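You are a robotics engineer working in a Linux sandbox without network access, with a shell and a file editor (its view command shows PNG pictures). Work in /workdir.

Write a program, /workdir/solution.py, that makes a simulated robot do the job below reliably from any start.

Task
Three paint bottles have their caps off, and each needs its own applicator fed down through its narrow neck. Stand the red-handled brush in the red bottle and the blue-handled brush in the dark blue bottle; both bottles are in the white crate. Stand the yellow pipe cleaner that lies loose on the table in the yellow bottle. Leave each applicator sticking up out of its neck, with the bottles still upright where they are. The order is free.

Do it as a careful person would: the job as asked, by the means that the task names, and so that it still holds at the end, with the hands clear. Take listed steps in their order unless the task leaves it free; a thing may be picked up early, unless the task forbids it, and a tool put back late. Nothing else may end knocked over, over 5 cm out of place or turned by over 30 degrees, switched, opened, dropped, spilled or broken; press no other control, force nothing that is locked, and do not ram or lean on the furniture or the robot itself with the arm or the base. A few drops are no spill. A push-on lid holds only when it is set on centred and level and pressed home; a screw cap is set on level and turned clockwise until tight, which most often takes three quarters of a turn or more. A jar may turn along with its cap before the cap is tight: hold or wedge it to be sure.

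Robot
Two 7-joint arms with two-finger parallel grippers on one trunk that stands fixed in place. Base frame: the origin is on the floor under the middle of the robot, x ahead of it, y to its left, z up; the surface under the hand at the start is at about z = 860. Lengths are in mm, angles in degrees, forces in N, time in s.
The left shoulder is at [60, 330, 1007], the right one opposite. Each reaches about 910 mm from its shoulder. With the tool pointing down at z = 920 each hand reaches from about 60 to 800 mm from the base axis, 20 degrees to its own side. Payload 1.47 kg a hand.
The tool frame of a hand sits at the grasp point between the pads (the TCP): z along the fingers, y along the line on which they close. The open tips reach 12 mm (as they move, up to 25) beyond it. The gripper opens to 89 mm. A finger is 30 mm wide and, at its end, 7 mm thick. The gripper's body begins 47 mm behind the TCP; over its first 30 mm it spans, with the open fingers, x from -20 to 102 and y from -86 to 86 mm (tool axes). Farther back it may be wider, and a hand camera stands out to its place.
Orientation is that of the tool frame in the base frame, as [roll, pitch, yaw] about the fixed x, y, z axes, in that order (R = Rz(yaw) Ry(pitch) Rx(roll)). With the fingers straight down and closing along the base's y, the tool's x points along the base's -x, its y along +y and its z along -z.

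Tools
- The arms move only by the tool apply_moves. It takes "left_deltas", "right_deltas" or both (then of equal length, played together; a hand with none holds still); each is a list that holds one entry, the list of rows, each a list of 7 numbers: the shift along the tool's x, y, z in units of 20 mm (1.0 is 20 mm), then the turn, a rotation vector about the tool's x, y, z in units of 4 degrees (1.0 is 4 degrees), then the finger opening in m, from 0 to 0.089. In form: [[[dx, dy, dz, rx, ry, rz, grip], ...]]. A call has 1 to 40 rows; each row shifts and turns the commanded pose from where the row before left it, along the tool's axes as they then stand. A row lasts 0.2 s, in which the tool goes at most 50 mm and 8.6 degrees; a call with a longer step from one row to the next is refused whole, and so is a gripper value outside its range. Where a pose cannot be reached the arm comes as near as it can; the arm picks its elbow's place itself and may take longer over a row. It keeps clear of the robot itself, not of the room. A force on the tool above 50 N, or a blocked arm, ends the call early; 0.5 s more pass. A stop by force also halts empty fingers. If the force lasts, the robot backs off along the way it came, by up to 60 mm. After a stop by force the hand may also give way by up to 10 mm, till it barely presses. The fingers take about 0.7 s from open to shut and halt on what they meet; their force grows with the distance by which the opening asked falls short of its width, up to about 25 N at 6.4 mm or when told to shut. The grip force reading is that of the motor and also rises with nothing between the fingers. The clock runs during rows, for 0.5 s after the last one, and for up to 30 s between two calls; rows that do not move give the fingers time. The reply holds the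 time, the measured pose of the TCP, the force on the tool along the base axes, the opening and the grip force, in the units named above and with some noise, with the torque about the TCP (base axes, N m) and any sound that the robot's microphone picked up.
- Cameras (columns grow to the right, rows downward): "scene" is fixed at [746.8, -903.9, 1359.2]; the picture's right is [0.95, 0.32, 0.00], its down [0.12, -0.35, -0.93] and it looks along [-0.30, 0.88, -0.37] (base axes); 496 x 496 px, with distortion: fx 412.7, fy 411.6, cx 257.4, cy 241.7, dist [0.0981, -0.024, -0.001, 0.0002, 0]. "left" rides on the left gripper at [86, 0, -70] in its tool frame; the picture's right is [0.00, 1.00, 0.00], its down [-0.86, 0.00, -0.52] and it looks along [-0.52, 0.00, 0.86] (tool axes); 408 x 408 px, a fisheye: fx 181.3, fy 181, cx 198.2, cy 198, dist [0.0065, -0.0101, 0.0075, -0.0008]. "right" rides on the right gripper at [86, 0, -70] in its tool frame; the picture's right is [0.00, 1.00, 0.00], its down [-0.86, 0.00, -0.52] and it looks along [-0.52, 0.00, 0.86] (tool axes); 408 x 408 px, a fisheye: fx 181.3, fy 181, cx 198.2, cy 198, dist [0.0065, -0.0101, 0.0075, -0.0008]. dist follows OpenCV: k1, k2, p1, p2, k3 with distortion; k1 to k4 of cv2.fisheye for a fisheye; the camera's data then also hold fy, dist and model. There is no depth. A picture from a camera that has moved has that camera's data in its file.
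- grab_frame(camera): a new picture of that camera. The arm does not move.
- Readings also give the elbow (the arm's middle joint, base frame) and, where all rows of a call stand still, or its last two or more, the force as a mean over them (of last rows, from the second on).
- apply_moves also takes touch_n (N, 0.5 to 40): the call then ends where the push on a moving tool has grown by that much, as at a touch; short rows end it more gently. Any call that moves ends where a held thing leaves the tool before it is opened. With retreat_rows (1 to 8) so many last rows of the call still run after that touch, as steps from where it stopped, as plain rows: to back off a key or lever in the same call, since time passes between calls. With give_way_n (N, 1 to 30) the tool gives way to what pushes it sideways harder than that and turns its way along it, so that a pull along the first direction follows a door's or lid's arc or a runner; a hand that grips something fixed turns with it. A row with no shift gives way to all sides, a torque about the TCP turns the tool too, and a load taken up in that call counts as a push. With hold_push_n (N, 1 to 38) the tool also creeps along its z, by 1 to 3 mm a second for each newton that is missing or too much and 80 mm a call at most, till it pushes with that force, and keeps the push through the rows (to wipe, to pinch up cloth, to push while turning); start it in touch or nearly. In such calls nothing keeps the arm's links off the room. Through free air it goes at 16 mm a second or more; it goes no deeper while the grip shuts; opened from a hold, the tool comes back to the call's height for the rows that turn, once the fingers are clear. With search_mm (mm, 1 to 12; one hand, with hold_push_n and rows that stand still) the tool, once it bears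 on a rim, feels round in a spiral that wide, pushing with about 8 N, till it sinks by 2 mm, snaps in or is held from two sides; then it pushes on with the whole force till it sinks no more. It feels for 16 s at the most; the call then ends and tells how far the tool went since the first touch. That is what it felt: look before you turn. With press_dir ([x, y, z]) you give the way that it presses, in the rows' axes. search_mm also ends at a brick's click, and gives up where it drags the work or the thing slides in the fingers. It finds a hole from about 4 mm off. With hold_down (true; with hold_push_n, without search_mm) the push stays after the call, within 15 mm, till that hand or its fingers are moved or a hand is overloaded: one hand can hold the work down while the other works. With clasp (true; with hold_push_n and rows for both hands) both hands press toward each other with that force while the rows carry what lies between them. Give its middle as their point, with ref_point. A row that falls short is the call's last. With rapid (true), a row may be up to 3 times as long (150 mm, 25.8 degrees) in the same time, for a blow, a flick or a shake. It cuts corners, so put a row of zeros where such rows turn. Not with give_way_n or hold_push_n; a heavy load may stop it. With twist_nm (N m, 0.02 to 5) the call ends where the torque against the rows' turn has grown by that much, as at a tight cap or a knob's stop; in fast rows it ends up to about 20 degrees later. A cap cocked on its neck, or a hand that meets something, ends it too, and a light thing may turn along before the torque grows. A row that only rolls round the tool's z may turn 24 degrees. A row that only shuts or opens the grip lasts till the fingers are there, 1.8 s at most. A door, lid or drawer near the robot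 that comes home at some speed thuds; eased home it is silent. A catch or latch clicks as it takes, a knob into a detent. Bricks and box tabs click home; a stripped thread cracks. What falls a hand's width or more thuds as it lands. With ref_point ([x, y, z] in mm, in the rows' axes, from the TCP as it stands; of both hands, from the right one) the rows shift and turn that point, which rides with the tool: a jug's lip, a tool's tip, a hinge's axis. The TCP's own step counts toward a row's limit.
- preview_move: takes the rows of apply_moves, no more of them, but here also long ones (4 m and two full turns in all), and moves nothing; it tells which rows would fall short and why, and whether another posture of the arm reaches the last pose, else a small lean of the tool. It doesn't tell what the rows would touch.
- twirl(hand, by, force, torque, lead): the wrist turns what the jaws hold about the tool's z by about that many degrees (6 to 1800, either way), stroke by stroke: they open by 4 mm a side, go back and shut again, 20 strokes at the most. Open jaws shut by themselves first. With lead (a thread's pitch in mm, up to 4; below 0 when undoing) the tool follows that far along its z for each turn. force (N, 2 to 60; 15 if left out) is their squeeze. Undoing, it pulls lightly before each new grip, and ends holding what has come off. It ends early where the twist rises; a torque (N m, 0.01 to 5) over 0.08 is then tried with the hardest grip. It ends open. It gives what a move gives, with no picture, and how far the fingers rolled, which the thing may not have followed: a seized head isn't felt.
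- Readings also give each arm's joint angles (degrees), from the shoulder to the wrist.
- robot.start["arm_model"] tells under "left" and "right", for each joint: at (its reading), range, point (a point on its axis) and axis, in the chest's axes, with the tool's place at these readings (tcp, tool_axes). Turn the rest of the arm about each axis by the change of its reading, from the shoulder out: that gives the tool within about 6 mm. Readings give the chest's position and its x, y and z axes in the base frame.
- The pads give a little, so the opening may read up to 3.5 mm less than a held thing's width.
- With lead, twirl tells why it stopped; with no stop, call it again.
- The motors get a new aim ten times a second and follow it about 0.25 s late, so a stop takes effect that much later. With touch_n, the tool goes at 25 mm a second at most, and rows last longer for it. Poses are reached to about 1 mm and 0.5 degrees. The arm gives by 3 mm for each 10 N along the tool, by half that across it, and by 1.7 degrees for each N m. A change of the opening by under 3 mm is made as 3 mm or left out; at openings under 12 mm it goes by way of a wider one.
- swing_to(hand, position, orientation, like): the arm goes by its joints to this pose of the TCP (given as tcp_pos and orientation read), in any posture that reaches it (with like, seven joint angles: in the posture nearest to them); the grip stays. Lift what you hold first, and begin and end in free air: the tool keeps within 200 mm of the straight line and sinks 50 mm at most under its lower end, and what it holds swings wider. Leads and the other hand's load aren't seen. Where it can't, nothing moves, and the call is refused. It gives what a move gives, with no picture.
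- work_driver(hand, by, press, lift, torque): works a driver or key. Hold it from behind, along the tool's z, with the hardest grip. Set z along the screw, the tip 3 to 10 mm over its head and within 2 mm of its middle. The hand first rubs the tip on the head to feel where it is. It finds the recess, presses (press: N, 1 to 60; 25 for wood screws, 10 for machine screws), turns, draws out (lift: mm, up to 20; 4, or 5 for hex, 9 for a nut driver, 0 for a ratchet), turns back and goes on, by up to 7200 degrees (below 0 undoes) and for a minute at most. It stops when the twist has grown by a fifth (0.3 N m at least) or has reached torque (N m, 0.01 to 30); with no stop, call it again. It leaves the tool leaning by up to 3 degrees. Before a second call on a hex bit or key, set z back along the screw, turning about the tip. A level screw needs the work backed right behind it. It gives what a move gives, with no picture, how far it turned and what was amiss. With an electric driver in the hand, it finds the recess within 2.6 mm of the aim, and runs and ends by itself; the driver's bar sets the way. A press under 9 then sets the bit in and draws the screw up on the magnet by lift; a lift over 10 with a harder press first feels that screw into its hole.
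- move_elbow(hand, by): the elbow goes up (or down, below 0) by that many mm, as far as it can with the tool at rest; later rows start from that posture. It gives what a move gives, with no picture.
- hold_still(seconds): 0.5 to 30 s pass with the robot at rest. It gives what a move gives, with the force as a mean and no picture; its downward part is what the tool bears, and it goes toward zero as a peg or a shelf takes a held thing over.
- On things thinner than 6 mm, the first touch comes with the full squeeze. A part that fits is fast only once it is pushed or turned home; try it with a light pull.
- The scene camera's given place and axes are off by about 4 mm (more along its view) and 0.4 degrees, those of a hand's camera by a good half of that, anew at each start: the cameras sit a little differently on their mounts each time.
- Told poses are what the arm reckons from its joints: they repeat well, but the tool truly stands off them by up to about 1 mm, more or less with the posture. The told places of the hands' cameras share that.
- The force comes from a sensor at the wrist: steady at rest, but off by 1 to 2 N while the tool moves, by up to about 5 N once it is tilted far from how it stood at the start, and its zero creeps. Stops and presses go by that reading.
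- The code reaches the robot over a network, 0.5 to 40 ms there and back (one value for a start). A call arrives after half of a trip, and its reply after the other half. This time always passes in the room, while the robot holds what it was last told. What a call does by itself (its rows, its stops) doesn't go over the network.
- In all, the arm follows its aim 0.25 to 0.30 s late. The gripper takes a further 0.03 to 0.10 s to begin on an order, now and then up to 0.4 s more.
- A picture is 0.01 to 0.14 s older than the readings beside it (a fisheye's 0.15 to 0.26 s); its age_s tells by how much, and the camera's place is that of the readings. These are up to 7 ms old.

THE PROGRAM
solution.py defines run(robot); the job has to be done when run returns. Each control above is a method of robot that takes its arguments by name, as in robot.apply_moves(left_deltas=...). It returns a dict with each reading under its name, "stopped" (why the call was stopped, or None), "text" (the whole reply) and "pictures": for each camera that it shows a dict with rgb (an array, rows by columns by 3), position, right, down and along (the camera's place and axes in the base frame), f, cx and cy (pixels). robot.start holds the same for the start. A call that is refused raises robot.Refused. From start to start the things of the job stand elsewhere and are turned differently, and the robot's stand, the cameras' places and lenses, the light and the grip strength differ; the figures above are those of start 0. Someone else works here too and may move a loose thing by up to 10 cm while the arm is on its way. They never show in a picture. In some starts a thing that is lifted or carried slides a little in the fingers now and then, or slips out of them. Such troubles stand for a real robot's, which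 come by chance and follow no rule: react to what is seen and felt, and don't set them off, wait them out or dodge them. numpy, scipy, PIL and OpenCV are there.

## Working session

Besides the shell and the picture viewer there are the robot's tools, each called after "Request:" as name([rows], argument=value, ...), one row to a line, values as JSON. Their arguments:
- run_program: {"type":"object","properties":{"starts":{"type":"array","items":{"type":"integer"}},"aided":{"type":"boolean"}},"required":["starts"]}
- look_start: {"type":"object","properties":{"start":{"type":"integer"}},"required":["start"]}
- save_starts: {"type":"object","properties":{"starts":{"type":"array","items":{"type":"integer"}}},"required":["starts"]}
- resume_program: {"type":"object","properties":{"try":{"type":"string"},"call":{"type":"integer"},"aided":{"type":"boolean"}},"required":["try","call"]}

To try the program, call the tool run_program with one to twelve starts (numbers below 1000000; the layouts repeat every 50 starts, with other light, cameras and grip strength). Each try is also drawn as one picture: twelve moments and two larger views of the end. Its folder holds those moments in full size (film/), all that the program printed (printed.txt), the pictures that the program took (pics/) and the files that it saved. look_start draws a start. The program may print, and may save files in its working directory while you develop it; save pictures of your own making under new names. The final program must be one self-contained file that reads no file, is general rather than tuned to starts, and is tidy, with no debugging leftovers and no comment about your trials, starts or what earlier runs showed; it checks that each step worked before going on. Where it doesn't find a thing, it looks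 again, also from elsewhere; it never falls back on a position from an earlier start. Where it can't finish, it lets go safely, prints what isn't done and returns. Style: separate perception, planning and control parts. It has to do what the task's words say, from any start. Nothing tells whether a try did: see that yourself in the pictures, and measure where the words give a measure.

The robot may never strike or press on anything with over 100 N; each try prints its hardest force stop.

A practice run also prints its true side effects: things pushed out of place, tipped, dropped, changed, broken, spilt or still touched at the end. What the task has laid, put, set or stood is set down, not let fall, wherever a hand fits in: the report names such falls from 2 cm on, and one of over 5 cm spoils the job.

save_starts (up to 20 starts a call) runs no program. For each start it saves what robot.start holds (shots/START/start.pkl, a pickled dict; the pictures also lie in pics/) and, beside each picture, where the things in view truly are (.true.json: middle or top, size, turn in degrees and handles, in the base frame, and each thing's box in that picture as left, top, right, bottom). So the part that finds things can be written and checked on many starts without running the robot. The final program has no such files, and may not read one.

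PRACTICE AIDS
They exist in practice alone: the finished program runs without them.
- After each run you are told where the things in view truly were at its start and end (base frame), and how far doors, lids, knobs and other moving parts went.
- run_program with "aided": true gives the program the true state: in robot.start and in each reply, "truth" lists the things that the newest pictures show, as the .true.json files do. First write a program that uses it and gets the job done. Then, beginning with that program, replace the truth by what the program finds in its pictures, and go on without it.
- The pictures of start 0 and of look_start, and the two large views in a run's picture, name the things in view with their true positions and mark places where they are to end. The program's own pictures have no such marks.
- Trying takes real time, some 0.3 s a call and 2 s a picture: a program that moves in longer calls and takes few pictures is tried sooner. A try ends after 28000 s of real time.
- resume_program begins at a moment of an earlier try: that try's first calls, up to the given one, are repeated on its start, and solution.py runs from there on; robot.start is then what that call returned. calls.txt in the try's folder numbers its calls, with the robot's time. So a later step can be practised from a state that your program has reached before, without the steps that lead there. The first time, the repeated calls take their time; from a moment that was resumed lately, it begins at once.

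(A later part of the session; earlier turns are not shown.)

```bash
cd /workdir; ls -la . src dev runs; cat src/a_geometry.py
```

```text
.:
total 84
drwxr-xr-x  9 agent agent  4096 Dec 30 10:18 .
drwxr-xr-x 22 root  root   4096 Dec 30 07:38 ..
drwxr-xr-x  2 agent agent  4096 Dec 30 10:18 dev
drwxr-xr-x  2 agent agent  4096 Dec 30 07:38 pics
drwxr-xr-x  6 agent agent  4096 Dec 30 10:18 runs
drwxr-xr-x 42 agent agent  4096 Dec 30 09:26 shots
-rw-r--r--  1 agent agent 35786 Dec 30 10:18 solution.py
drwxr-xr-x  2 agent agent  4096 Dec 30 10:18 src
drwxr-xr-x  3 agent agent  4096 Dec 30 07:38 start0
-rw-r--r--  1 agent agent   656 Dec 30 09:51 tools_ls.py
-rw-r--r--  1 agent agent   727 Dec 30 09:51 tools_ls2.py
-rw-r--r--  1 agent agent   712 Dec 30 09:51 up.py
drwxr-xr-x  2 agent agent  4096 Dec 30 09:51 v

dev:
total 40
drwxr-xr-x 2 agent agent 4096 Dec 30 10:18 .
drwxr-xr-x 9 agent agent 4096 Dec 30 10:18 ..
-rw-r--r-- 1 agent agent 6896 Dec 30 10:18 aided_job.py
-rw-r--r-- 1 agent agent 4537 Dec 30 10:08 base.py
-rw-r--r-- 1 agent agent 1040 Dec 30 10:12 grid.py
-rw-r--r-- 1 agent agent 1659 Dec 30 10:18 hook.py
-rw-r--r-- 1 agent agent 1243 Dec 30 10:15 mounts.py
-rw-r--r-- 1 agent agent  807 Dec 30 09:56 show.py

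runs:
total 24
drwxr-xr-x 6 agent agent 4096 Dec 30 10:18 .
drwxr-xr-x 9 agent agent 4096 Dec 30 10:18 ..
drwxr-xr-x 4 agent agent 4096 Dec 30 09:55 003_start2
drwxr-xr-x 4 agent agent 4096 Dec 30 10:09 004_start2
drwxr-xr-x 4 agent agent 4096 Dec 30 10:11 005_start2
drwxr-xr-x 4 agent agent 4096 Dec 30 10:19 006_start2

src:
total 44
drwxr-xr-x 2 agent agent  4096 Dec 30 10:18 .
drwxr-xr-x 9 agent agent  4096 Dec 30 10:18 ..
-rw-r--r-- 1 agent agent  5829 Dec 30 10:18 a_geometry.py
-rw-r--r-- 1 agent agent  1061 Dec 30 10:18 b_perception.py
-rw-r--r-- 1 agent agent 16860 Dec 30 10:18 c_planning.py
-rw-r--r-- 1 agent agent  3481 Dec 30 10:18 d_control.py
"""Stands two brushes and a pipe cleaner in their paint bottles.

Each applicator is pinched off the table by the right hand and handed over in
the air.  The left hand takes it by its upper end and feeds it down the neck,
while the camera of the right hand checks how it sits in the fingers.

Lengths are in mm, angles in degrees, poses are 4 x 4 matrices in the base frame.
"""
from dataclasses import dataclass, replace
from itertools import product

import cv2
import numpy as np
from scipy import ndimage, optimize
from scipy.spatial import cKDTree
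from scipy.spatial.transform import Rotation

TABLE = 860.0
UP = np.array([0.0, 0.0, 1.0])

CAMERA_PLACE = np.array([86.0, 0.0, -70.0])  # in the tool frame
CAMERA_AXES = np.array([[0.0, -0.8566, -0.516], [1.0, 0.0, 0.0], [0.0, -0.516, 0.8566]])
FINGER_REACH = 25.0  # of the nearly shut finger tips beyond the TCP

BOTTLE_HEIGHT = 146.0
BOTTLE_DEPTH = 143.0  # from the rim to the floor inside
BOTTLE_RADIUS = 26.0
NECK_RADIUS = 10.5


class Setback(Exception):
    """A step did not work out; the text tells what was seen or felt."""


# ============================================================== geometry

def unit(vector):
    vector = np.asarray(vector, float)
    return vector / np.linalg.norm(vector, axis=-1, keepdims=True)


def heading(angle):
    return np.array([np.cos(np.radians(angle)), np.sin(np.radians(angle)), 0.0])


def azimuth(vector):
    return np.degrees(np.arctan2(vector[1], vector[0]))


def angle_between(a, b):
    return np.degrees(np.arccos(np.clip(unit(a) @ unit(b), -1, 1)))


def turn(axis, angle):
    return Rotation.from_rotvec(unit(axis) * np.radians(angle)).as_matrix()


def across(vector, axis):
    """The unit vector along the part of `vector` that is square to `axis`."""
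    axis = unit(axis)
    return unit(vector - axis * np.dot(vector, axis))


def make_pose(point, axes):
    pose = np.eye(4)
    pose[:3, :3], pose[:3, 3] = axes, point
    return pose


def pointing(point, z, x):
    """The pose at `point` with this z axis and its x axis as near to `x` as can be."""
    z, x = unit(z), across(np.asarray(x, float), z)
    return make_pose(point, np.column_stack([x, np.cross(z, x), z]))


def reaching(point, direction, dip):
    """The tool pose that points `dip` below the horizontal, its camera on the upper side."""
    ahead = heading(direction)
    sin, cos = np.sin(np.radians(dip)), np.cos(np.radians(dip))
    return pointing(point, cos * ahead - sin * UP, sin * ahead + cos * UP)


def with_camera_at(eye, pose):
    """The pose with the same axes that has its camera at `eye`."""
    return make_pose(eye - pose[:3, :3] @ CAMERA_PLACE, pose[:3, :3])


def shifted(pose, by):
    return make_pose(pose[:3, 3] + by, pose[:3, :3])


def backed_off(pose, by):
    return shifted(pose, -by * pose[:3, 2])


def transform(pose, points):
    return np.asarray(points) @ pose[:3, :3].T + pose[:3, 3]


def gap(a, b):
    """Distance and angle between two poses."""
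    angle = Rotation.from_matrix(a[:3, :3].T @ b[:3, :3]).magnitude()
    return np.linalg.norm(a[:3, 3] - b[:3, 3]), np.degrees(angle)


def between(a, b, step, step_angle=8.0):
    """Evenly spaced poses after `a` up to `b`."""
    distance, angle = gap(a, b)
    count = int(max(1, np.ceil(distance / step), np.ceil(angle / step_angle)))
    spin = Rotation.from_matrix(a[:3, :3].T @ b[:3, :3]).as_rotvec()
    return [make_pose(a[:3, 3] + share * (b[:3, 3] - a[:3, 3]),
                      a[:3, :3] @ Rotation.from_rotvec(share * spin).as_matrix())
            for share in np.arange(1, count + 1) / count]


def balls(points, radius):
    """Spheres, as rows of x, y, z and radius."""
    points = np.reshape(points, (-1, 3))
    return np.column_stack([points, np.broadcast_to(radius, len(points))])


@dataclass(frozen=True)
class Kind:
    """An applicator.  Places along it count from the end that goes into the paint."""
    name: str
    colour: str
    length: float  # of the straight part
    profile: tuple  # places and the radii there
    dyed_from: float  # where the colour begins
    pinch_at: tuple  # best, lowest and highest place for the hand that picks it up
    hold_at: float  # place for the hand that feeds it in
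    hook: float = 0.0  # length of the bent upper end

    def radius(self, places):
        return np.interp(places, *self.profile)


BRUSH_PROFILE = ((0, 12, 28, 55, 85, 150, 225), (0.5, 2.8, 3.0, 3.4, 4.7, 3.6, 1.7))
BLUE_BRUSH = Kind("blue brush", "blue", 225.0, BRUSH_PROFILE, 55.0, (100.0, 60.0, 130.0), 192.0)
RED_BRUSH = replace(BLUE_BRUSH, name="red brush", colour="red")
PIPE_CLEANER = Kind("pipe cleaner", "yellow", 151.0, ((0, 151), (2.7, 2.7)), 0.0,
                    (75.0, 20.0, 100.0), 154.0, hook=22.0)


@dataclass(frozen=True)
class Stick:
    """An applicator at some place."""
    kind: Kind
    tip: np.ndarray
    axis: np.ndarray  # from the tip to the upper end
    bend: np.ndarray = None  # the side to which the hook points

    def at(self, places):
        return self.tip + np.multiply.outer(places, self.axis)

    def place_of(self, point):
        return float((point - self.tip) @ self.axis)

    def moved(self, pose):
        bend = None if self.bend is None else pose[:3, :3] @ self.bend
        return Stick(self.kind, transform(pose, self.tip), pose[:3, :3] @ self.axis, bend)

    def balls(self):
        places = np.arange(0, self.kind.length + self.kind.hook, 8.0)
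        return balls(self.at(places), self.kind.radius(places))


def bottle_balls(neck):
    """Spheres that fill the upright bottle whose rim is centred at `neck`."""
    depths = np.arange(38.0, BOTTLE_HEIGHT, 10.0)
    return np.vstack([balls(neck - np.outer(depths, UP), BOTTLE_RADIUS + 1),
                      balls([neck - 5 * UP + 7 * heading(a) for a in range(0, 360, 60)], 6.0)])
```

```bash
cd /workdir; cat src/b_perception.py src/c_planning.py
```

```text
# ============================================================== perception

class View:
    """A picture of a hand's fisheye camera, with the camera's place."""

    def __init__(self, picture, tool, opening, mount_error):
        self.rgb = picture["rgb"]
        self.tool, self.opening = tool, opening
        self.told_place = np.array(picture["position"], float)
        self.eye = self.told_place + tool[:3, :3] @ mount_error
        self.axes = np.column_stack([picture["right"], picture["down"], picture["along"]])
        self.focal = np.array([picture["f"], picture["fy"]])
        self.centre = np.array([picture["cx"], picture["cy"]])
        self.lens = np.r_[np.array(picture["dist"])[::-1], 1.0]

    def pixels(self, points):
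        local = (np.asarray(points) - self.eye) @ self.axes
        radius = np.hypot(local[..., 0], local[..., 1]) + 1e-9
        angle = np.arctan2(radius, local[..., 2])
        scale = angle * np.polyval(self.lens, angle ** 2) / radius
        return local[..., :2] * scale[..., None] * self.focal + self.centre


# ============================================================== planning

POLE = balls([[-85.0, 0.0, z] for z in range(760, 1700, 30)], 35.0)


def hand_boxes(opening):
    """Boxes around a hand in its tool frame: their centres and half sizes."""
    spans = np.array([  # least x, most x, half width, least z, most z
        [-15, 15, opening / 2 + 11, -15, FINGER_REACH],  # fingers
        [-14, 14, opening / 2 + 26, -35, -15],  # knuckles
        [-14, 14, opening / 3 + 56, -85, -35],  # linkage
        [-26, 31, 52, -100, -45],  # body
        [-37, 37, 48, -155, -100],
        [-38, 38, 45, -300, -155],  # flange
        [-57, -25, 19, -119, -82],  # box on the back
        [75, 109, 17, -98, -60],  # camera
        [30, 80, 6, -130, -85]], float)  # camera stalk
    low = np.column_stack([spans[:, 0], -spans[:, 2], spans[:, 3]])
    high = np.column_stack([spans[:, 1], spans[:, 2], spans[:, 4]])
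    return (low + high) / 2, (high - low) / 2


def hand_clearance(pose, opening, obstacles):
    """The least distance from the hand to any of the spheres."""
    local = (obstacles[:, :3] - pose[:3, 3]) @ pose[:3, :3]
    near = np.linalg.norm(local + [0, 0, 120], axis=1) < 320
    centres, halves = hand_boxes(opening)
    outside = np.abs(local[near, None] - centres) - halves
    distance = np.linalg.norm(np.maximum(outside, 0), axis=2) + np.minimum(outside.max(axis=2), 0)
    return (distance - obstacles[near, 3:]).min(initial=100.0)


def ball_clearance(spheres, obstacles):
    squares = ((spheres[:, :3] ** 2).sum(1)[:, None] + (obstacles[:, :3] ** 2).sum(1)
               - 2 * spheres[:, :3] @ obstacles[:, :3].T)
    distance = np.sqrt(np.maximum(squares, 0)) - spheres[:, 3:] - obstacles[:, 3]
    return distance.min(initial=100.0)


class Chain:
    """The kinematics and the shape of one arm."""

    STRAIGHT_ELBOW = 23.0
    LEVER = 200.0  # weighs turns against shifts

    def __init__(self, start, side):
        model = start["arm_model"][side]
        chest = make_pose(start["chest position"], np.transpose(start["chest axes"]))
        self.zero = np.array(model["at"])
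        self.low, self.high = np.array(model["range"], float).T
        self.points = transform(chest, model["point"])
        self.axes = unit(model["axis"]) @ chest[:3, :3].T
        self.tool = chest @ pointing(model["tcp"], model["tool_axes"][2], model["tool_axes"][0])
        self.crosses = np.array([np.cross(np.eye(3), axis) for axis in self.axes])
        self.shoulder = self.points[1]
        self.low[3] = self.STRAIGHT_ELBOW + 8

    def forward(self, joints):
        """Tool poses, joint points and joint axes for rows of joint angles."""
        angles = np.radians(np.atleast_2d(joints) - self.zero)[..., None, None]
        turns = np.eye(3) + np.sin(angles) * self.crosses + (1 - np.cos(angles)) * (self.crosses @ self.crosses)
        links = np.tile(np.eye(4), (len(angles), 7, 1, 1))
        links[..., :3, :3] = turns
        links[..., :3, 3] = self.points - np.einsum("njab,jb->nja", turns, self.points)
        for joint in range(1, 7):
            links[:, joint] = links[:, joint - 1] @ links[:, joint]
        points = np.einsum("njab,jb->nja", links[..., :3, :3], self.points) + links[..., :3, 3]
        axes = np.einsum("njab,jb->nja", links[..., :3, :3], self.axes)
        return links[:, 6] @ self.tool, points, axes

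    def solve(self, goal, joints, steps, tidy=0):
        """Damped least squares toward `goal`; the first `tidy` steps also raise the elbow."""
        joints = np.array(np.atleast_2d(joints), float)
        for step in range(steps + 1):
            tools, points, axes = self.forward(joints)
            spin = Rotation.from_matrix(goal[:3, :3] @ tools[:, :3, :3].transpose(0, 2, 1)).as_rotvec()
            error = np.hstack([goal[:3, 3] - tools[:, :3, 3], self.LEVER * spin])
            miss = np.linalg.norm(error, axis=1)
            if step == steps or (step >= tidy and miss.max() < 0.3):
                return joints, miss
            moves = np.concatenate([np.cross(axes, tools[:, None, :3, 3] - points), self.LEVER * axes], axis=2)
            inverse = moves @ np.linalg.inv(moves.transpose(0, 2, 1) @ moves + 60 * np.eye(6))
            error *= np.minimum(1, 90 / np.maximum(miss, 1e-9))[:, None]
            change = np.zeros_like(joints)
            if step < tidy:
                change = np.radians(np.clip(joints, self.low + 30, self.high - 30) - joints) * 0.3
                change[:, 2] -= 0.3 * np.radians(joints[:, 2])
                error -= np.einsum("nja,nj->na", moves, change)
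            change += np.einsum("nja,na->nj", inverse, error)
            change *= np.minimum(1, 0.5 / np.abs(change).max(axis=1, keepdims=True).clip(1e-9))
            joints = np.clip(joints + np.degrees(change), self.low, self.high)

    def slack(self, joints):
        """How far the joints are from the nearest end of their ranges."""
        return np.minimum(joints - self.low, self.high - joints).min(axis=-1)

    def awkwardness(self, joints):
        """Grows as the elbow leaves its place on top and as joints near their limits."""
        _, points, _ = self.forward(joints)
        line = unit(points[:, 5] - self.shoulder)
        elbow = points[:, 3] - self.shoulder
        elbow = unit(elbow - line * (elbow * line).sum(1, keepdims=True))
        outward = unit(np.cross(UP, line))
        swivel = np.degrees(np.arcsin(np.abs((elbow * outward).sum(1))))
        swivel = np.where(elbow[:, 2] < -0.2, 180 - swivel, swivel)
        return 0.5 * swivel + 2 * np.maximum(25 - self.slack(joints), 0) + 0.5 * np.maximum(np.abs(joints[:, 2]) - 60, 0)

    def postures(self, goal, now):
        """Distinct joint angles that reach `goal`, each with a cost, the best first."""
        base = self.axes[0, 2] * (azimuth(goal[:3, 3] - 200 * goal[:3, 2] - self.shoulder))
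        seeds = [now] + [[base, -10, 0, 110, roll, pitch, spin]
                         for (roll, pitch), spin in product(((0, 70), (-90, 60), (90, 60), (0, -30)), (-110, 0, 110))]
        joints, miss = self.solve(goal, seeds, 45, tidy=30)
        joints = joints[(miss < 1) & (self.slack(joints) > 3)]
        if not len(joints):
            return []
        costs = self.awkwardness(joints) + 0.06 * np.abs(joints - now).sum(axis=1)
        found = []
        for index in np.argsort(costs):
            if all(np.abs(joints[index] - other).max() > 15 for _, other in found):
                found.append((costs[index], joints[index]))
        return found

    def track(self, joints, poses):
        """The joint angles along a path of poses, or None where the arm cannot follow it."""
        path = []
        for pose in poses:
            (joints,), (miss,) = self.solve(pose, joints, 8)
            if miss > 1 or self.slack(joints) < 2:
                return None
            path.append(joints)

    def link_balls(self, joints):
        """Spheres around the arm from the upper arm to the wrist."""
        (tool,), (points,), (axes,) = self.forward(joints)
        elbow, wrist = points[3], points[5]
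        knee = wrist + axes[4] * ((elbow - wrist) @ axes[4])
        head = tool[:3, 3] + tool[:3, 2] * ((wrist - tool[:3, 3]) @ tool[:3, 2])
        return np.vstack([balls(np.linspace(self.shoulder, points[2], 6), 70.0),
                          balls([elbow, knee], 66.0),
                          balls(np.linspace(knee, wrist, 9)[1:-1], 58.0),
                          balls([wrist + offset * axes[5] for offset in (-45, 0, 45)], 47.0),
                          balls([(wrist + head) / 2], 46.0)])

    def body_balls(self, joints):
        """Spheres around the whole arm with its hand, as the other arm has to see it."""
        (tool,), _, _ = self.forward(joints)
        hand = np.array([[0, 0, 5, 28], [0, 0, -25, 34], [0, 35, -65, 36], [0, -35, -65, 36], [0, 0, -100, 58],
                         [0, 0, -150, 48], [0, 0, -200, 45], [0, 0, -255, 45], [92, 0, -80, 24]], float)
        column = balls(self.shoulder - np.outer(np.arange(0, 260, 30), UP), 55.0)
        return np.vstack([self.link_balls(joints), column, balls(transform(tool, hand[:, :3]), hand[:, 3])])

    def clearance(self, path, opening, obstacles, load=None):
        """The least distance of arm, hand and load from the obstacles along a joint path."""
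        least = 100.0
        for joints, tool in zip(np.atleast_2d(path), self.forward(path)[0]):
            spheres = self.link_balls(joints)
            if load is not None:
                spheres = np.vstack([spheres, load.moved(tool).balls()])
            least = min(least, ball_clearance(spheres, obstacles), hand_clearance(tool, opening, obstacles),
                        (spheres[:, 2] - spheres[:, 3]).min() - TABLE)
        return least


@dataclass
class Freedom:
    """What one arm may do just now."""
    chain: Chain
    joints: np.ndarray
    obstacles: np.ndarray
    opening: float
    load: Stick = None  # in the tool frame

    def clearance(self, path, loaded=True):
        return self.chain.clearance(path, self.opening, self.obstacles, self.load if loaded else None)

    def posture(self, pose, then=(), margin=15.0):
        """Cost and angles of the best clear posture for `pose` from which the path `then` is clear too."""
        if min(hand_clearance(p, self.opening, self.obstacles) for p in (pose, *then)) < margin:
            return None
        options = []
        for cost, joints in self.chain.postures(pose, self.joints)[:3]:
            path = self.chain.track(joints, (pose, *then))
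            room = -1 if path is None else self.clearance(path, loaded=False)
            if room >= margin:
                options.append((cost + max(35 - room, 0) + max(12 - self.chain.slack(path).min(), 0), joints))
        return min(options, key=lambda option: option[0], default=None)

    def best(self, candidates, margin=15.0):
        """Of (penalty, pose, path after it), the index and posture of the one that costs least."""
        best = (np.inf, None, None)
        for index in np.argsort([candidate[0] for candidate in candidates], kind="stable"):
            penalty, pose, then = candidates[index]
            if penalty + 15 > best[0]:
                break
            found = self.posture(pose, then, margin)
            if found and found[0] + penalty < best[0]:
                best = (found[0] + penalty, index, found[1])
        return best[1:]

    def swing_is_clear(self, first, last, margin):
        path = np.linspace(first, last, int(np.abs(last - first).max() / 5) + 2)
        points = self.chain.forward(path)[0][:, :3, 3]
        chord = np.linspace(points[0], points[-1], 30)
        strays = np.linalg.norm(points[:, None] - chord, axis=2).min(axis=1).max() > 185
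        sinks = points[:, 2].min() < min(points[0, 2], points[-1, 2]) - 42
        return not strays and not sinks and self.clearance(path) >= margin

    def route(self, goal):
        """Postures to swing through, ending with `goal`, or None."""
        now = self.joints
        margin = min(20.0, self.clearance([now, goal]) - 2)
        if self.swing_is_clear(now, goal, margin):
            return [goal]
        first, middle, last = self.chain.forward([now, (now + goal) / 2, goal])[0]
        inward = unit((self.chain.shoulder - middle[:3, 3]) * [1, 1, 0])
        for lift, pull in ((0, 0), (70, 0), (70, 100), (140, 0), (140, 150), (220, 100)):
            (via,), _ = self.chain.solve(shifted(middle, lift * UP + pull * inward), (now + goal) / 2, 12)
            (leave,), _ = self.chain.solve(shifted(first, lift * UP), now, 12)
            (enter,), _ = self.chain.solve(shifted(last, lift * UP), goal, 12)
            for stops in ([via, goal], [leave, goal], [enter, goal], [leave, via, enter, goal]):
                if all(self.swing_is_clear(a, b, margin) for a, b in zip([now] + stops, stops)):
                    return stops
        return None


PINCH_OPENING = 24.0
CARRY_HEIGHT = TABLE + 225.0  # of the TCP, with the finger tips over the bottles
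STATION = np.array([430.0, 0.0, TABLE + 200.0])  # of the tip while it changes hands
HOLD_ANGLE = 60.0  # between the feeding tool and the applicator
HOLD_DEPTH = 11.0  # of the applicator in the feeding fingers, beyond the TCP
HOVER = 20.0  # of the tip over the neck


def pinch_pose(stick, place, camera_side):
    """The tool pose, straight down with the finger tips on the table, around a lying stick."""
    point = stick.at(place)
    return pointing([point[0], point[1], TABLE + FINGER_REACH], -UP, camera_side * stick.axis)


def rising(pose, height=CARRY_HEIGHT):
    return shifted(pose, (height - pose[2, 3]) * UP)


def plan_pinch(freedom, stick, places, margin):
    """The best clear pinch at one of these places, and the posture for coming down to it."""
    candidates, poses = [], []
    for place, side in product(places, (1, -1)):
        pose = pinch_pose(stick, place, side)
        way_down = between(rising(pose), pose, 40)
        room = min(hand_clearance(p, freedom.opening, freedom.obstacles) for p in way_down)
        if room >= margin:
            penalty = 0.4 * abs(place - stick.kind.pinch_at[0]) + 3 * max(25 - room, 0)
            candidates.append((penalty, rising(pose), way_down))
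            poses.append(pose)
    index, joints = freedom.best(candidates, margin)
    return None if index is None else (poses[index], joints)


def upright_pose(load, tip, direction, lean=0.0):
    """The tool pose that holds `load` with its tip at `tip`, the fingers toward `direction`.

    `lean` tilts the upper end back toward the arm.
    """
    ahead = heading(direction)
    axis = np.cos(np.radians(lean)) * UP - np.sin(np.radians(lean)) * ahead
    return pointing(tip, axis, ahead) @ np.linalg.inv(pointing(load.tip, load.axis, UP))


def hold_pose(stick, direction):
    """The pose in which the feeding hand, coming toward `direction`, grips the upper end."""
    ahead = across(heading(direction), stick.axis)
    sin, cos = np.sin(np.radians(HOLD_ANGLE)), np.cos(np.radians(HOLD_ANGLE))
    z = sin * ahead - cos * stick.axis
    return pointing(stick.at(stick.kind.hold_at) - HOLD_DEPTH * z, z, stick.axis)


def feed_pose(load, neck, direction, lean, depth):
    """The tool pose with the tip `depth` down the neck; the lean fades so that it misses the wall."""
    lean = min(lean, np.degrees(np.arctan2(10.0, max(depth, 1.0))))
    pose = upright_pose(load, neck, direction, lean)
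    return shifted(pose, -depth * pose[:3, :3] @ load.axis)


def feed_path(load, neck, direction, lean, first, last, step):
    depths = np.linspace(first, last, int(np.ceil(abs(last - first) / step)) + 1)[1:]
    return [feed_pose(load, neck, direction, lean, depth) for depth in depths]


def deepest_feed(load):
    """How deep the tip can go before it meets the floor or the fingers meet the rim."""
    corners = np.array([[x, 0, FINGER_REACH] for x in (-15, 15)])
    return min(BOTTLE_DEPTH, ((corners - load.tip) @ load.axis).min() - 3.0)


def plan_feed(freedom, neck):
    """Direction, lean and posture for feeding the load into this neck."""
    straight = azimuth(neck - freedom.chain.shoulder)
    ways = list(product((0, 15, -15, 35, -35, 60, -60), (0, 6, 12, 17)))
    depth = deepest_feed(freedom.load)
    candidates = [(0.4 * abs(swerve) + 0.7 * lean,
                   feed_pose(freedom.load, neck, straight + swerve, lean, -HOVER),
                   feed_path(freedom.load, neck, straight + swerve, lean, -HOVER, depth, 35))
                  for swerve, lean in ways]
    index, joints = freedom.best(candidates, margin=8.0)
    return None if index is None else (straight + ways[index][0], ways[index][1], joints)


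def plan_look(freedom, target, eyes, dips, aim=0.0):
    """The best of the (penalty, camera place) for a view of `target`: tool pose and posture."""
    candidates = []
    for (penalty, eye), dip in product(eyes, dips):
        straight = azimuth(eye - freedom.chain.shoulder)
        sight = unit(target - eye)
        for swerve in (0, 25, -25, 50, -50):
            pose = reaching(eye, straight + swerve, dip)
            roll = np.degrees(np.arctan2(-sight @ pose[:3, 1], np.hypot(sight @ pose[:3, 0], sight @ pose[:3, 2])))
            for share in (0.0, 0.6):
                rolled = with_camera_at(eye, make_pose(eye, pose[:3, :3] @ turn(UP, share * roll)))
                right, down, along = sight @ rolled[:3, :3] @ CAMERA_AXES
                off = np.degrees(np.hypot(np.arctan2(right, along), np.arctan2(-down, along) - np.radians(aim)))
                if off < 28:
                    candidates.append((penalty + 0.15 * abs(swerve) + 0.6 * off + 0.1 * abs(share * roll), rolled, ()))
    index, joints = freedom.best(candidates, margin=20.0)
    return None if index is None else (candidates[index][1], joints)
```

```bash
cd /workdir; cat src/d_control.py dev/aided_job.py dev/hook.py; cat runs/006_start2/printed.txt | head -100
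```

```text
# ============================================================== control

class Arm:
    """Moves one arm and keeps its latest readings."""

    def __init__(self, robot, side):
        self.robot, self.side = robot, side
        self.chain = Chain(robot.start, side)
        self.reading = robot.start
        self.asked_opening = self.opening
        self.mount_error = np.zeros(3)  # of the camera, in the tool frame
        self.load = None  # the stick in the fingers, in the tool frame

    @property
    def pose(self):
        angles = self.reading[self.side + "_orientation"]
        return make_pose(self.reading[self.side + "_tcp_pos"],
                         Rotation.from_euler("xyz", angles, degrees=True).as_matrix())

    @property
    def joints(self):
        return np.array(self.reading[self.side + "_joint angles"])

    @property
    def opening(self):
        return self.reading[self.side + "_opening"]

    def rows(self, poses):
        rows, last = [], self.pose
        for pose in poses:
            step = np.linalg.inv(last) @ pose
            spin = Rotation.from_matrix(step[:3, :3]).as_rotvec(degrees=True)
            rows.append([*map(float, step[:3, 3] / 20), *map(float, spin / 4), self.asked_opening / 1000])
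            last = pose
        return rows

    def follow(self, poses, **options):
        """Goes through closely spaced poses; tells why it stopped early, or None."""
        for first in range(0, len(poses), 40):
            rows = self.rows(poses[first:first + 40])
            self.reading = self.robot.apply_moves(**{self.side + "_deltas": [rows]}, **options)
            if self.reading["stopped"]:
                return self.reading["stopped"]
        return None

    def line(self, pose, step=35.0):
        """Goes straight to `pose` through free air."""
        stopped = self.follow(between(self.pose, pose, step))
        self.expect(pose, stopped)

    def settle(self, pose):
        """Takes out what is left of the error after a longer move."""
        distance, angle = gap(self.pose, pose)
        if distance > 0.7 or angle > 0.3:
            self.line(pose, 10.0)

    def feel(self, poses, force):
        """Follows the poses; tells whether a touch ended the move."""
        return self.follow(poses, touch_n=force) is not None

    def swing(self, joints, pose=None):
        if pose is None:
            pose = self.chain.forward(joints)[0][0]
        angles = Rotation.from_matrix(pose[:3, :3]).as_euler("xyz", degrees=True)
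        try:
            self.reading = self.robot.swing_to(hand=self.side, position=pose[:3, 3].tolist(),
                                               orientation=angles.tolist(), like=joints.tolist())
        except self.robot.Refused as refusal:
            raise Setback(f"the {self.side} arm would not swing: {refusal}") from None
        self.expect(pose, self.reading["stopped"])

    def expect(self, pose, stopped):
        distance, angle = gap(self.pose, pose)
        if stopped or distance > 8 or angle > 4:
            raise Setback(f"the {self.side} hand ended {distance:.0f} mm and {angle:.0f} degrees off its aim"
                          + (f" ({stopped})" if stopped else ""))

    def jaws(self, opening):
        self.asked_opening = opening
        self.follow([self.pose])

    def look(self):
        picture = self.robot.grab_frame(camera=self.side)["pictures"][self.side]
        return View(picture, self.pose, self.opening, self.mount_error)


def truth_of(robot, seen={}):
    for t in robot.truth or []:
        seen[(t['name'], round(t.get('centre', t.get('top'))[0] / 30), round(t.get('centre', t.get('top'))[1] / 30)) if t['name'] in ('art brush','pipe cleaner') else t['name']] = t
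    return list(seen.values())

class Job:
    def __init__(s, robot):
        s.robot = robot; s.left = Arm(robot, 'left'); s.right = Arm(robot, 'right'); s.things = {}
    def freedom(s, arm, opening=None, skip=(), other=True):
        o = s.right if arm is s.left else s.left
        obs = [POLE] + [v for k, v in s.things.items() if k not in skip] + ([o.chain.body_balls(o.joints)] if other else [])
        return Freedom(arm.chain, arm.joints, np.vstack(obs), arm.asked_opening if opening is None else opening, arm.load)
    def travel(s, arm, pose, joints=None, **k):
        f = s.freedom(arm, **k)
        if joints is None:
            joints = f.posture(pose)[1]
        stops = f.route(joints)
        if stops is None: raise Setback('no route')
        for q in stops[:-1]: arm.swing(q)
        arm.swing(joints, pose)
        print('     planned', joints.round().astype(int).tolist())
    def park(s, arm):
        y = 1 if arm is s.left else -1
        s.travel(arm, reaching([330, 470 * y, 1200], 20 * y, 75))
    def survey(s):
        for i, (x, y) in enumerate(((380, 60), (450, 0), (380, -60), (520, 0))):
            for arm, side in ((s.left, 1), (s.right, -1)):
                pose = with_camera_at(np.array([x, y + 160 * side, 1200.]), reaching(np.zeros(3), -20 * side, 75))
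                s.travel(arm, pose) if i == 0 else arm.line(pose)
                arm.look(); truth_of(s.robot)
    def look_neck(s, arm, neck):
        back = unit((arm.chain.shoulder - neck) * [1, 1, 0]); side = np.cross(UP, back)
        for off in (70 * back + 55 * side, 70 * back - 55 * side, 10 * back):
            r = plan_look(s.freedom(arm), neck, [(d, neck + off + d * back + 175 * UP) for d in (0, 25, 50)], (30, 45, 60), aim=5)
            s.travel(arm, *r); arm.look()
        print([t['name'] for t in s.robot.truth])
    def do(s, stick, neck):
        kind = stick.kind; L, R = s.left, s.right
        s.look_neck(L, neck); s.park(L)
        R.jaws(PINCH_OPENING)
        pose, q = plan_pinch(s.freedom(R, skip=[kind.name]), stick, np.arange(kind.pinch_at[1], kind.pinch_at[2] + 1, 10), 5)
        s.travel(R, rising(pose), q); R.look()
        R.line(shifted(pose, 18 * UP)); R.look()
        R.line(shifted(pose, 4 * UP), 7); print('touch', R.feel(between(R.pose, shifted(pose, -3 * UP), 1.0), 3))
        R.line(shifted(R.pose, 0.5 * UP)); R.jaws(0)
        R.load = stick.moved(np.linalg.inv(R.pose)); del s.things[kind.name]
        R.line(rising(R.pose)); R.look()
        dr, dl = (78, -78) if kind.hook else (65, -60)
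        s.travel(R, upright_pose(R.load, STATION, dr)); R.look()
        held = R.load.moved(R.pose)
        L.jaws(34)
        for a in (dr + 180 - 75, dr + 180 - 50):
            eye = held.at(170.) - 150 * heading(a + 90 + 0) * 0 + 150 * heading(a - 180 + 0) * -1 * -1 * 0
        for direction in (dr - 105, dr - 135):
            s.travel(L, with_camera_at(held.at(200.) - 170 * heading(direction), reaching(np.zeros(3), direction, 10))); L.look()
        hp = hold_pose(held, dl)
        s.travel(L, backed_off(hp, 70)); L.look()
        L.line(hp, 20); L.settle(hp); L.look(); R.look()
        L.jaws(0); L.load = held.moved(np.linalg.inv(L.pose)); R.jaws(40); R.load = None
        print('left force', L.reading['left_ft_force'], R.reading['left_ft_force'])
        R.line(backed_off(R.pose, 90)); R.look(); L.look()
        s.park(R)
        direction, lean, q = plan_feed(s.freedom(L, skip=[kind.colour]), neck)
        print('feed', direction, lean)
        hover = feed_pose(L.load, neck, direction, lean, -HOVER)
        s.travel(L, shifted(hover, 30 * UP), L.chain.track(q, [shifted(hover, 30 * UP)])[0]) if L.chain.track(q, [shifted(hover, 30 * UP)]) is not None else s.travel(L, hover, q)
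        L.line(hover); L.settle(hover)
        f = s.freedom(R); depth = deepest_feed(L.load)
        f.obstacles = np.vstack([f.obstacles, L.load.moved(hover).balls()] + [L.chain.body_balls(j) for j in L.chain.track(L.joints, feed_path(L.load, neck, direction, lean, -HOVER, depth, 60))])
        eyes = [(0.5 * abs(abs(a) - 90) + 0.2 * (r - 150), neck + r * heading(direction + 180 + a) + 185 * UP) for a in (55, 70, 90, 110, -70, -90) for r in (150, 190)]
        s.travel(R, *plan_look(f, neck + 70 * UP, eyes, (15, 28), aim=15)); R.look(); L.look()
        print('touch', L.feel(feed_path(L.load, neck, direction, lean, -HOVER, 25, 2.5), 2.5)); R.look()
        print('touch', L.feel(feed_path(L.load, neck, direction, lean, 25, depth - 10, 5), 2.5))
        print('touch', L.feel(feed_path(L.load, neck, direction, lean, depth - 10, depth + 8, 1), 2.5))
        print('depth', (neck - L.load.moved(L.pose).tip).round(1), depth); R.look()
        L.jaws(55); L.load = None; R.look()
        L.line(backed_off(L.pose, 90), 15); L.look(); R.look()
        print([t for t in s.robot.truth if t['name'] in ('art brush', 'paint bottle') or t['name'] == 'pipe cleaner' and t['centre'][0] < 620])
        s.things[kind.name + ' in'] = balls(neck + np.outer(np.arange(0, 90 if not kind.hook else 25, 10), UP), 22)
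        s.park(R)

def run(robot):
    j = Job(robot); j.survey(); T = truth_of(robot)
    by = lambda n: [t for t in T if t['name'] == n]
    red = np.array(by('paint red')[0]['top']) + 142 * UP
    necks = {'red': red, 'blue': red + [48, 37, 0], 'yellow': np.array(by('paint yellow')[0]['top']) + 142 * UP}
    j.things = {c: bottle_balls(n) for c, n in necks.items()}
    j.things['bowls'] = balls([red * [1, 1, 0] + [-257, -240, z] for z in (880, 900, 915)], 47)
    j.things['cups'] = balls([red * [1, 1, 0] + [-110, -61, z] for z in range(880, 1010, 20)], 38)
    sticks = {}
    for t in by('art brush'):
        ax = -heading(t['yaw']); c = np.array(t['centre'])
        v = [View(e[2]['pictures'][e[1]['camera']], np.eye(4), 0, np.zeros(3)) for e in robot.log if e[0] == 'grab_frame']
        sc = 0
        for w in v:
            px = w.pixels(c + np.outer(np.arange(-40, 60, 5), ax)).round().astype(int).clip(0, 407); col = w.rgb[px[:, 1], px[:, 0]].astype(float).mean(0); sc += col[0] - col[2]
        sticks[sc] = (c - 112.5 * ax, ax)
    ks = sorted(sticks)
    S = [Stick(BLUE_BRUSH, *sticks[ks[0]]), Stick(RED_BRUSH, *sticks[ks[-1]])]
    c = np.array([t for t in by('pipe cleaner') if t['centre'][0] < 600][0]['centre'])
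    S.append(Stick(PIPE_CLEANER, np.array([c[0] + 83.5, c[1] + 2, 863.]), heading(180)))
    for st in S: j.things[st.kind.name] = st.balls()
    j.park(j.right)
    j.travel(j.left, with_camera_at(np.array([700, 100, 1240.]), reaching(np.zeros(3), -18, 35))); j.left.look()
    for st in S:
        j.do(st, necks[st.kind.colour])
    j.park(j.left)


# ---- development recorder
import pickle as _pickle, time as _time, traceback as _tb
class _Rec:
    def __init__(s, robot):
        s._r = robot; s.start = robot.start; s.Refused = robot.Refused; s.log = []; s.truth = robot.start.get('truth')
    def __getattr__(s, name):
        f = getattr(s._r, name)
        def call(**k):
            who = [fr.name for fr in _tb.extract_stack()[:-1] if fr.filename.endswith('solution.py')]
            try: r = f(**k)
            except s.Refused as e:
                s.log.append((name, k, str(e), who)); print('  refused', name, e); raise
            s.log.append((name, k, r, who))
            if 'truth' in r: s.truth = r['truth']
            if name in ('apply_moves', 'swing_to'):
                for h in ('left', 'right'):
                    if k.get('hand') == h or h + '_deltas' in k:
                        extra = [l for l in r['text'].split('\n') if 'sound' in l or 'heard' in l]
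                        print(f"  #{len(s.log)} {r['time']:.0f}s {name[:5]} {'/'.join(w for w in who[2:] if w not in ('follow',))} {h[0]}", r[h + '_tcp_pos'], 'q', [int(x) for x in r[h + '_joint angles']], 'F', r[h + '_ft_force'], 'w', r[h + '_opening'], (r['stopped'] or '')[:90], *extra)
            elif name == 'grab_frame':
                print(f"  #{len(s.log)} pic {k['camera']} {'/'.join(who[2:])}")
            return r
        return call
_run = run
def run(robot):
    rec = _Rec(robot); t = _time.process_time()
    try: _run(rec)
    finally:
        _pickle.dump((robot.start, rec.log), open('log.pkl', 'wb'))
        print('cpu', round(_time.process_time() - t, 1))
        print('\n' * 3 + '.' * 1500)
  #1 3s swing survey/travel/swing l [318.9, 242.3, 1109.7] q [17, -52, 0, 138, 1, 78, -2] F [0.1, 0.1, 0.1] w 88.8 
     planned [19, -52, 0, 138, 0, 79, -2]
  #2 pic left survey/look
  #3 7s swing survey/travel/swing r [318.8, -122.3, 1110.1] q [41, -39, 0, 132, -5, 73, 22] F [0.1, 0.2, 0.2] w 88.8 
     planned [43, -40, 0, 132, -6, 74, 24]
  #4 pic right survey/look
  #5 8s apply survey/line l [389.3, 181.4, 1109.9] q [17, -34, 5, 128, 2, 70, 1] F [0.2, -0.1, 0.2] w 88.8 
  #6 pic left survey/look
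  #7 10s apply survey/line r [389.8, -182.3, 1110.5] q [37, -35, -9, 128, -8, 71, 11] F [0.1, -0.3, 0.3] w 88.8 
  #8 pic right survey/look
  #9 11s apply survey/line l [318.5, 122.8, 1110.5] q [21, -41, 14, 131, 6, 74, 12] F [0.3, 0.0, 0.4] w 88.8 
  #10 pic left survey/look
  #11 12s apply survey/line r [318.3, -242.1, 1109.8] q [35, -53, -9, 138, -10, 80, 9] F [-0.1, 0.1, 0.0] w 88.8 
  #12 pic right survey/look
  #13 14s apply survey/line l [458.5, 182.6, 1109.3] q [15, -22, 3, 120, 2, 67, -1] F [0.1, -0.1, 0.3] w 88.8 
  #14 pic left survey/look
  #15 16s apply survey/line r [459.3, -182.8, 1110.1] q [38, -22, -14, 119, -7, 67, 6] F [0.0, -0.1, -0.3] w 88.8 
  #16 pic right survey/look
  #17 18s swing park/travel/swing r [329.8, -470.2, 1199.9] q [-27, -40, 0, 116, 1, 88, -8] F [0.5, -0.1, -0.4] w 88.8 
     planned [-29, -40, 0, 117, 2, 88, -9]
  #18 20s swing travel/swing l [707.5, 97.4, 1130.0] q [14, 9, 5, 105, -9, 10, 9] F [0.7, 0.6, 0.3] w 88.8 
     planned [19, 9, 0, 106, -7, 10, 8]
  #19 pic left look
  #20 21s swing do/look_neck/travel/swing l [761.7, 107.0, 1079.7] q [17, 22, 0, 89, 1, 22, -13] F [0.2, 0.4, 0.3] w 88.8 
     planned [17, 23, 0, 89, 2, 23, -14]
  #21 pic left do/look_neck/look
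  #22 23s swing do/look_neck/travel/swing l [780.6, 181.4, 1079.1] q [12, 22, 0, 89, -2, 22, 14] F [0.6, 0.4, 0.1] w 88.8 
     planned [12, 23, 0, 89, -2, 23, 14]
  #23 pic left do/look_neck/look
  #24 25s swing do/look_neck/travel/swing l [799.9, 136.9, 1085.4] q [14, 40, 0, 50, 0, 58, 0] F [0.2, 0.1, 0.2] w 88.8 
     planned [15, 41, 0, 52, 0, 58, 0]
  #25 pic left do/look_neck/look
['art brush', 'art brush', 'paint blue', 'pipe cleaner', 'paint yellow', 'long paint stick cap', 'paint stick cap', 'long paint stick', 'short paint stick cap', 'paint bottle', 'paint bottle', 'paint stick cap', 'short paint stick cap', 'paint bottle cap', 'short paint stick cap', 'marker cap']
  #26 28s swing do/park/travel/swing l [331.0, 469.6, 1200.1] q [-27, -39, 0, 116, 1, 88, -8] F [-0.1, 0.1, 0.1] w 88.8 
     planned [-29, -40, 0, 117, 2, 88, -9]
  #27 29s apply do/jaws r [329.8, -470.2, 1199.9] q [-27, -40, 0, 116, 1, 88, -8] F [-0.1, 0.2, 0.0] w 23.6 
  #28 32s swing do/travel/swing r [263.6, 138.0, 1084.3] q [64, 6, 2, 89, 0, 83, 73] F [-0.1, 0.0, 0.1] w 23.6 
     planned [66, 6, 0, 90, 0, 84, 73]
  #29 pic right do/look
  #30 34s apply do/line r [263.0, 136.8, 903.5] q [63, 11, 3, 113, 0, 54, 74] F [-0.4, 0.1, 0.2] w 23.6 
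  #31 pic right do/look
  #32 35s apply do/line r [263.8, 137.4, 889.5] q [62, 12, 3, 114, 0, 52, 74] F [-0.1, -0.2, 0.2] w 23.6 
  #33 36s apply do/feel r [263.6, 138.0, 885.3] q [62, 12, 3, 115, 0, 52, 74] F [-0.1, 0.1, 0.2] w 23.6 stopped in row 6 (right hand): the force on the tool changed by as much as was asked; the 
touch True
  #34 37s apply do/line r [263.6, 138.0, 885.3] q [62, 12, 3, 115, 0, 52, 74] F [0.0, 0.1, 0.1] w 23.6 
  #35 38s apply do/jaws r [263.6, 138.1, 885.3] q [62, 12, 3, 115, 0, 52, 74] F [0.0, 0.2, 0.1] w 9.2 
  #36 40s apply do/line r [263.2, 137.9, 1084.8] q [61, 6, 5, 89, 0, 83, 74] F [0.2, -0.1, -0.4] w 9.2 
  #37 pic right do/look
  refused swing_to it found no way there; nothing moved
cpu 0.5



............................................................................................................................................................................................................................................................................................................................................................................................................................................................................................................................................................................................................................................................................................................................................................................................................................................................................................................................................................................................................................................................................................................................................................................................................................................................................................................................................................................................................................................................................................................................................................
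Traceback (most recent call last):
  File "solution.py", line 747, in run
    try: _run(rec)
         ~~~~^^^^^
  File "solution.py", line 717, in run
    j.do(st, necks[st.kind.colour])
    ~~~~^^^^^^^^^^^^^^^^^^^^^^^^^^^
  File "solution.py", line 660, in do
    s.travel(R, upright_pose(R.load, STATION, dr)); R.look()
    ~~~~~~~~^^^^^^^^^^^^^^^^^^^^^^^^^^^^^^^^^^^^^^
  File "solution.py", line 631, in travel
    arm.swing(joints, pose)
    ~~~~~~~~~^^^^^^^^^^^^^^
  File "solution.py", line 594, in swing
    raise Setback(f"the {self.side} arm would not swing: {refusal}") from None
<run_path>.Setback: the right arm would not swing: it found no way there; nothing moved
```

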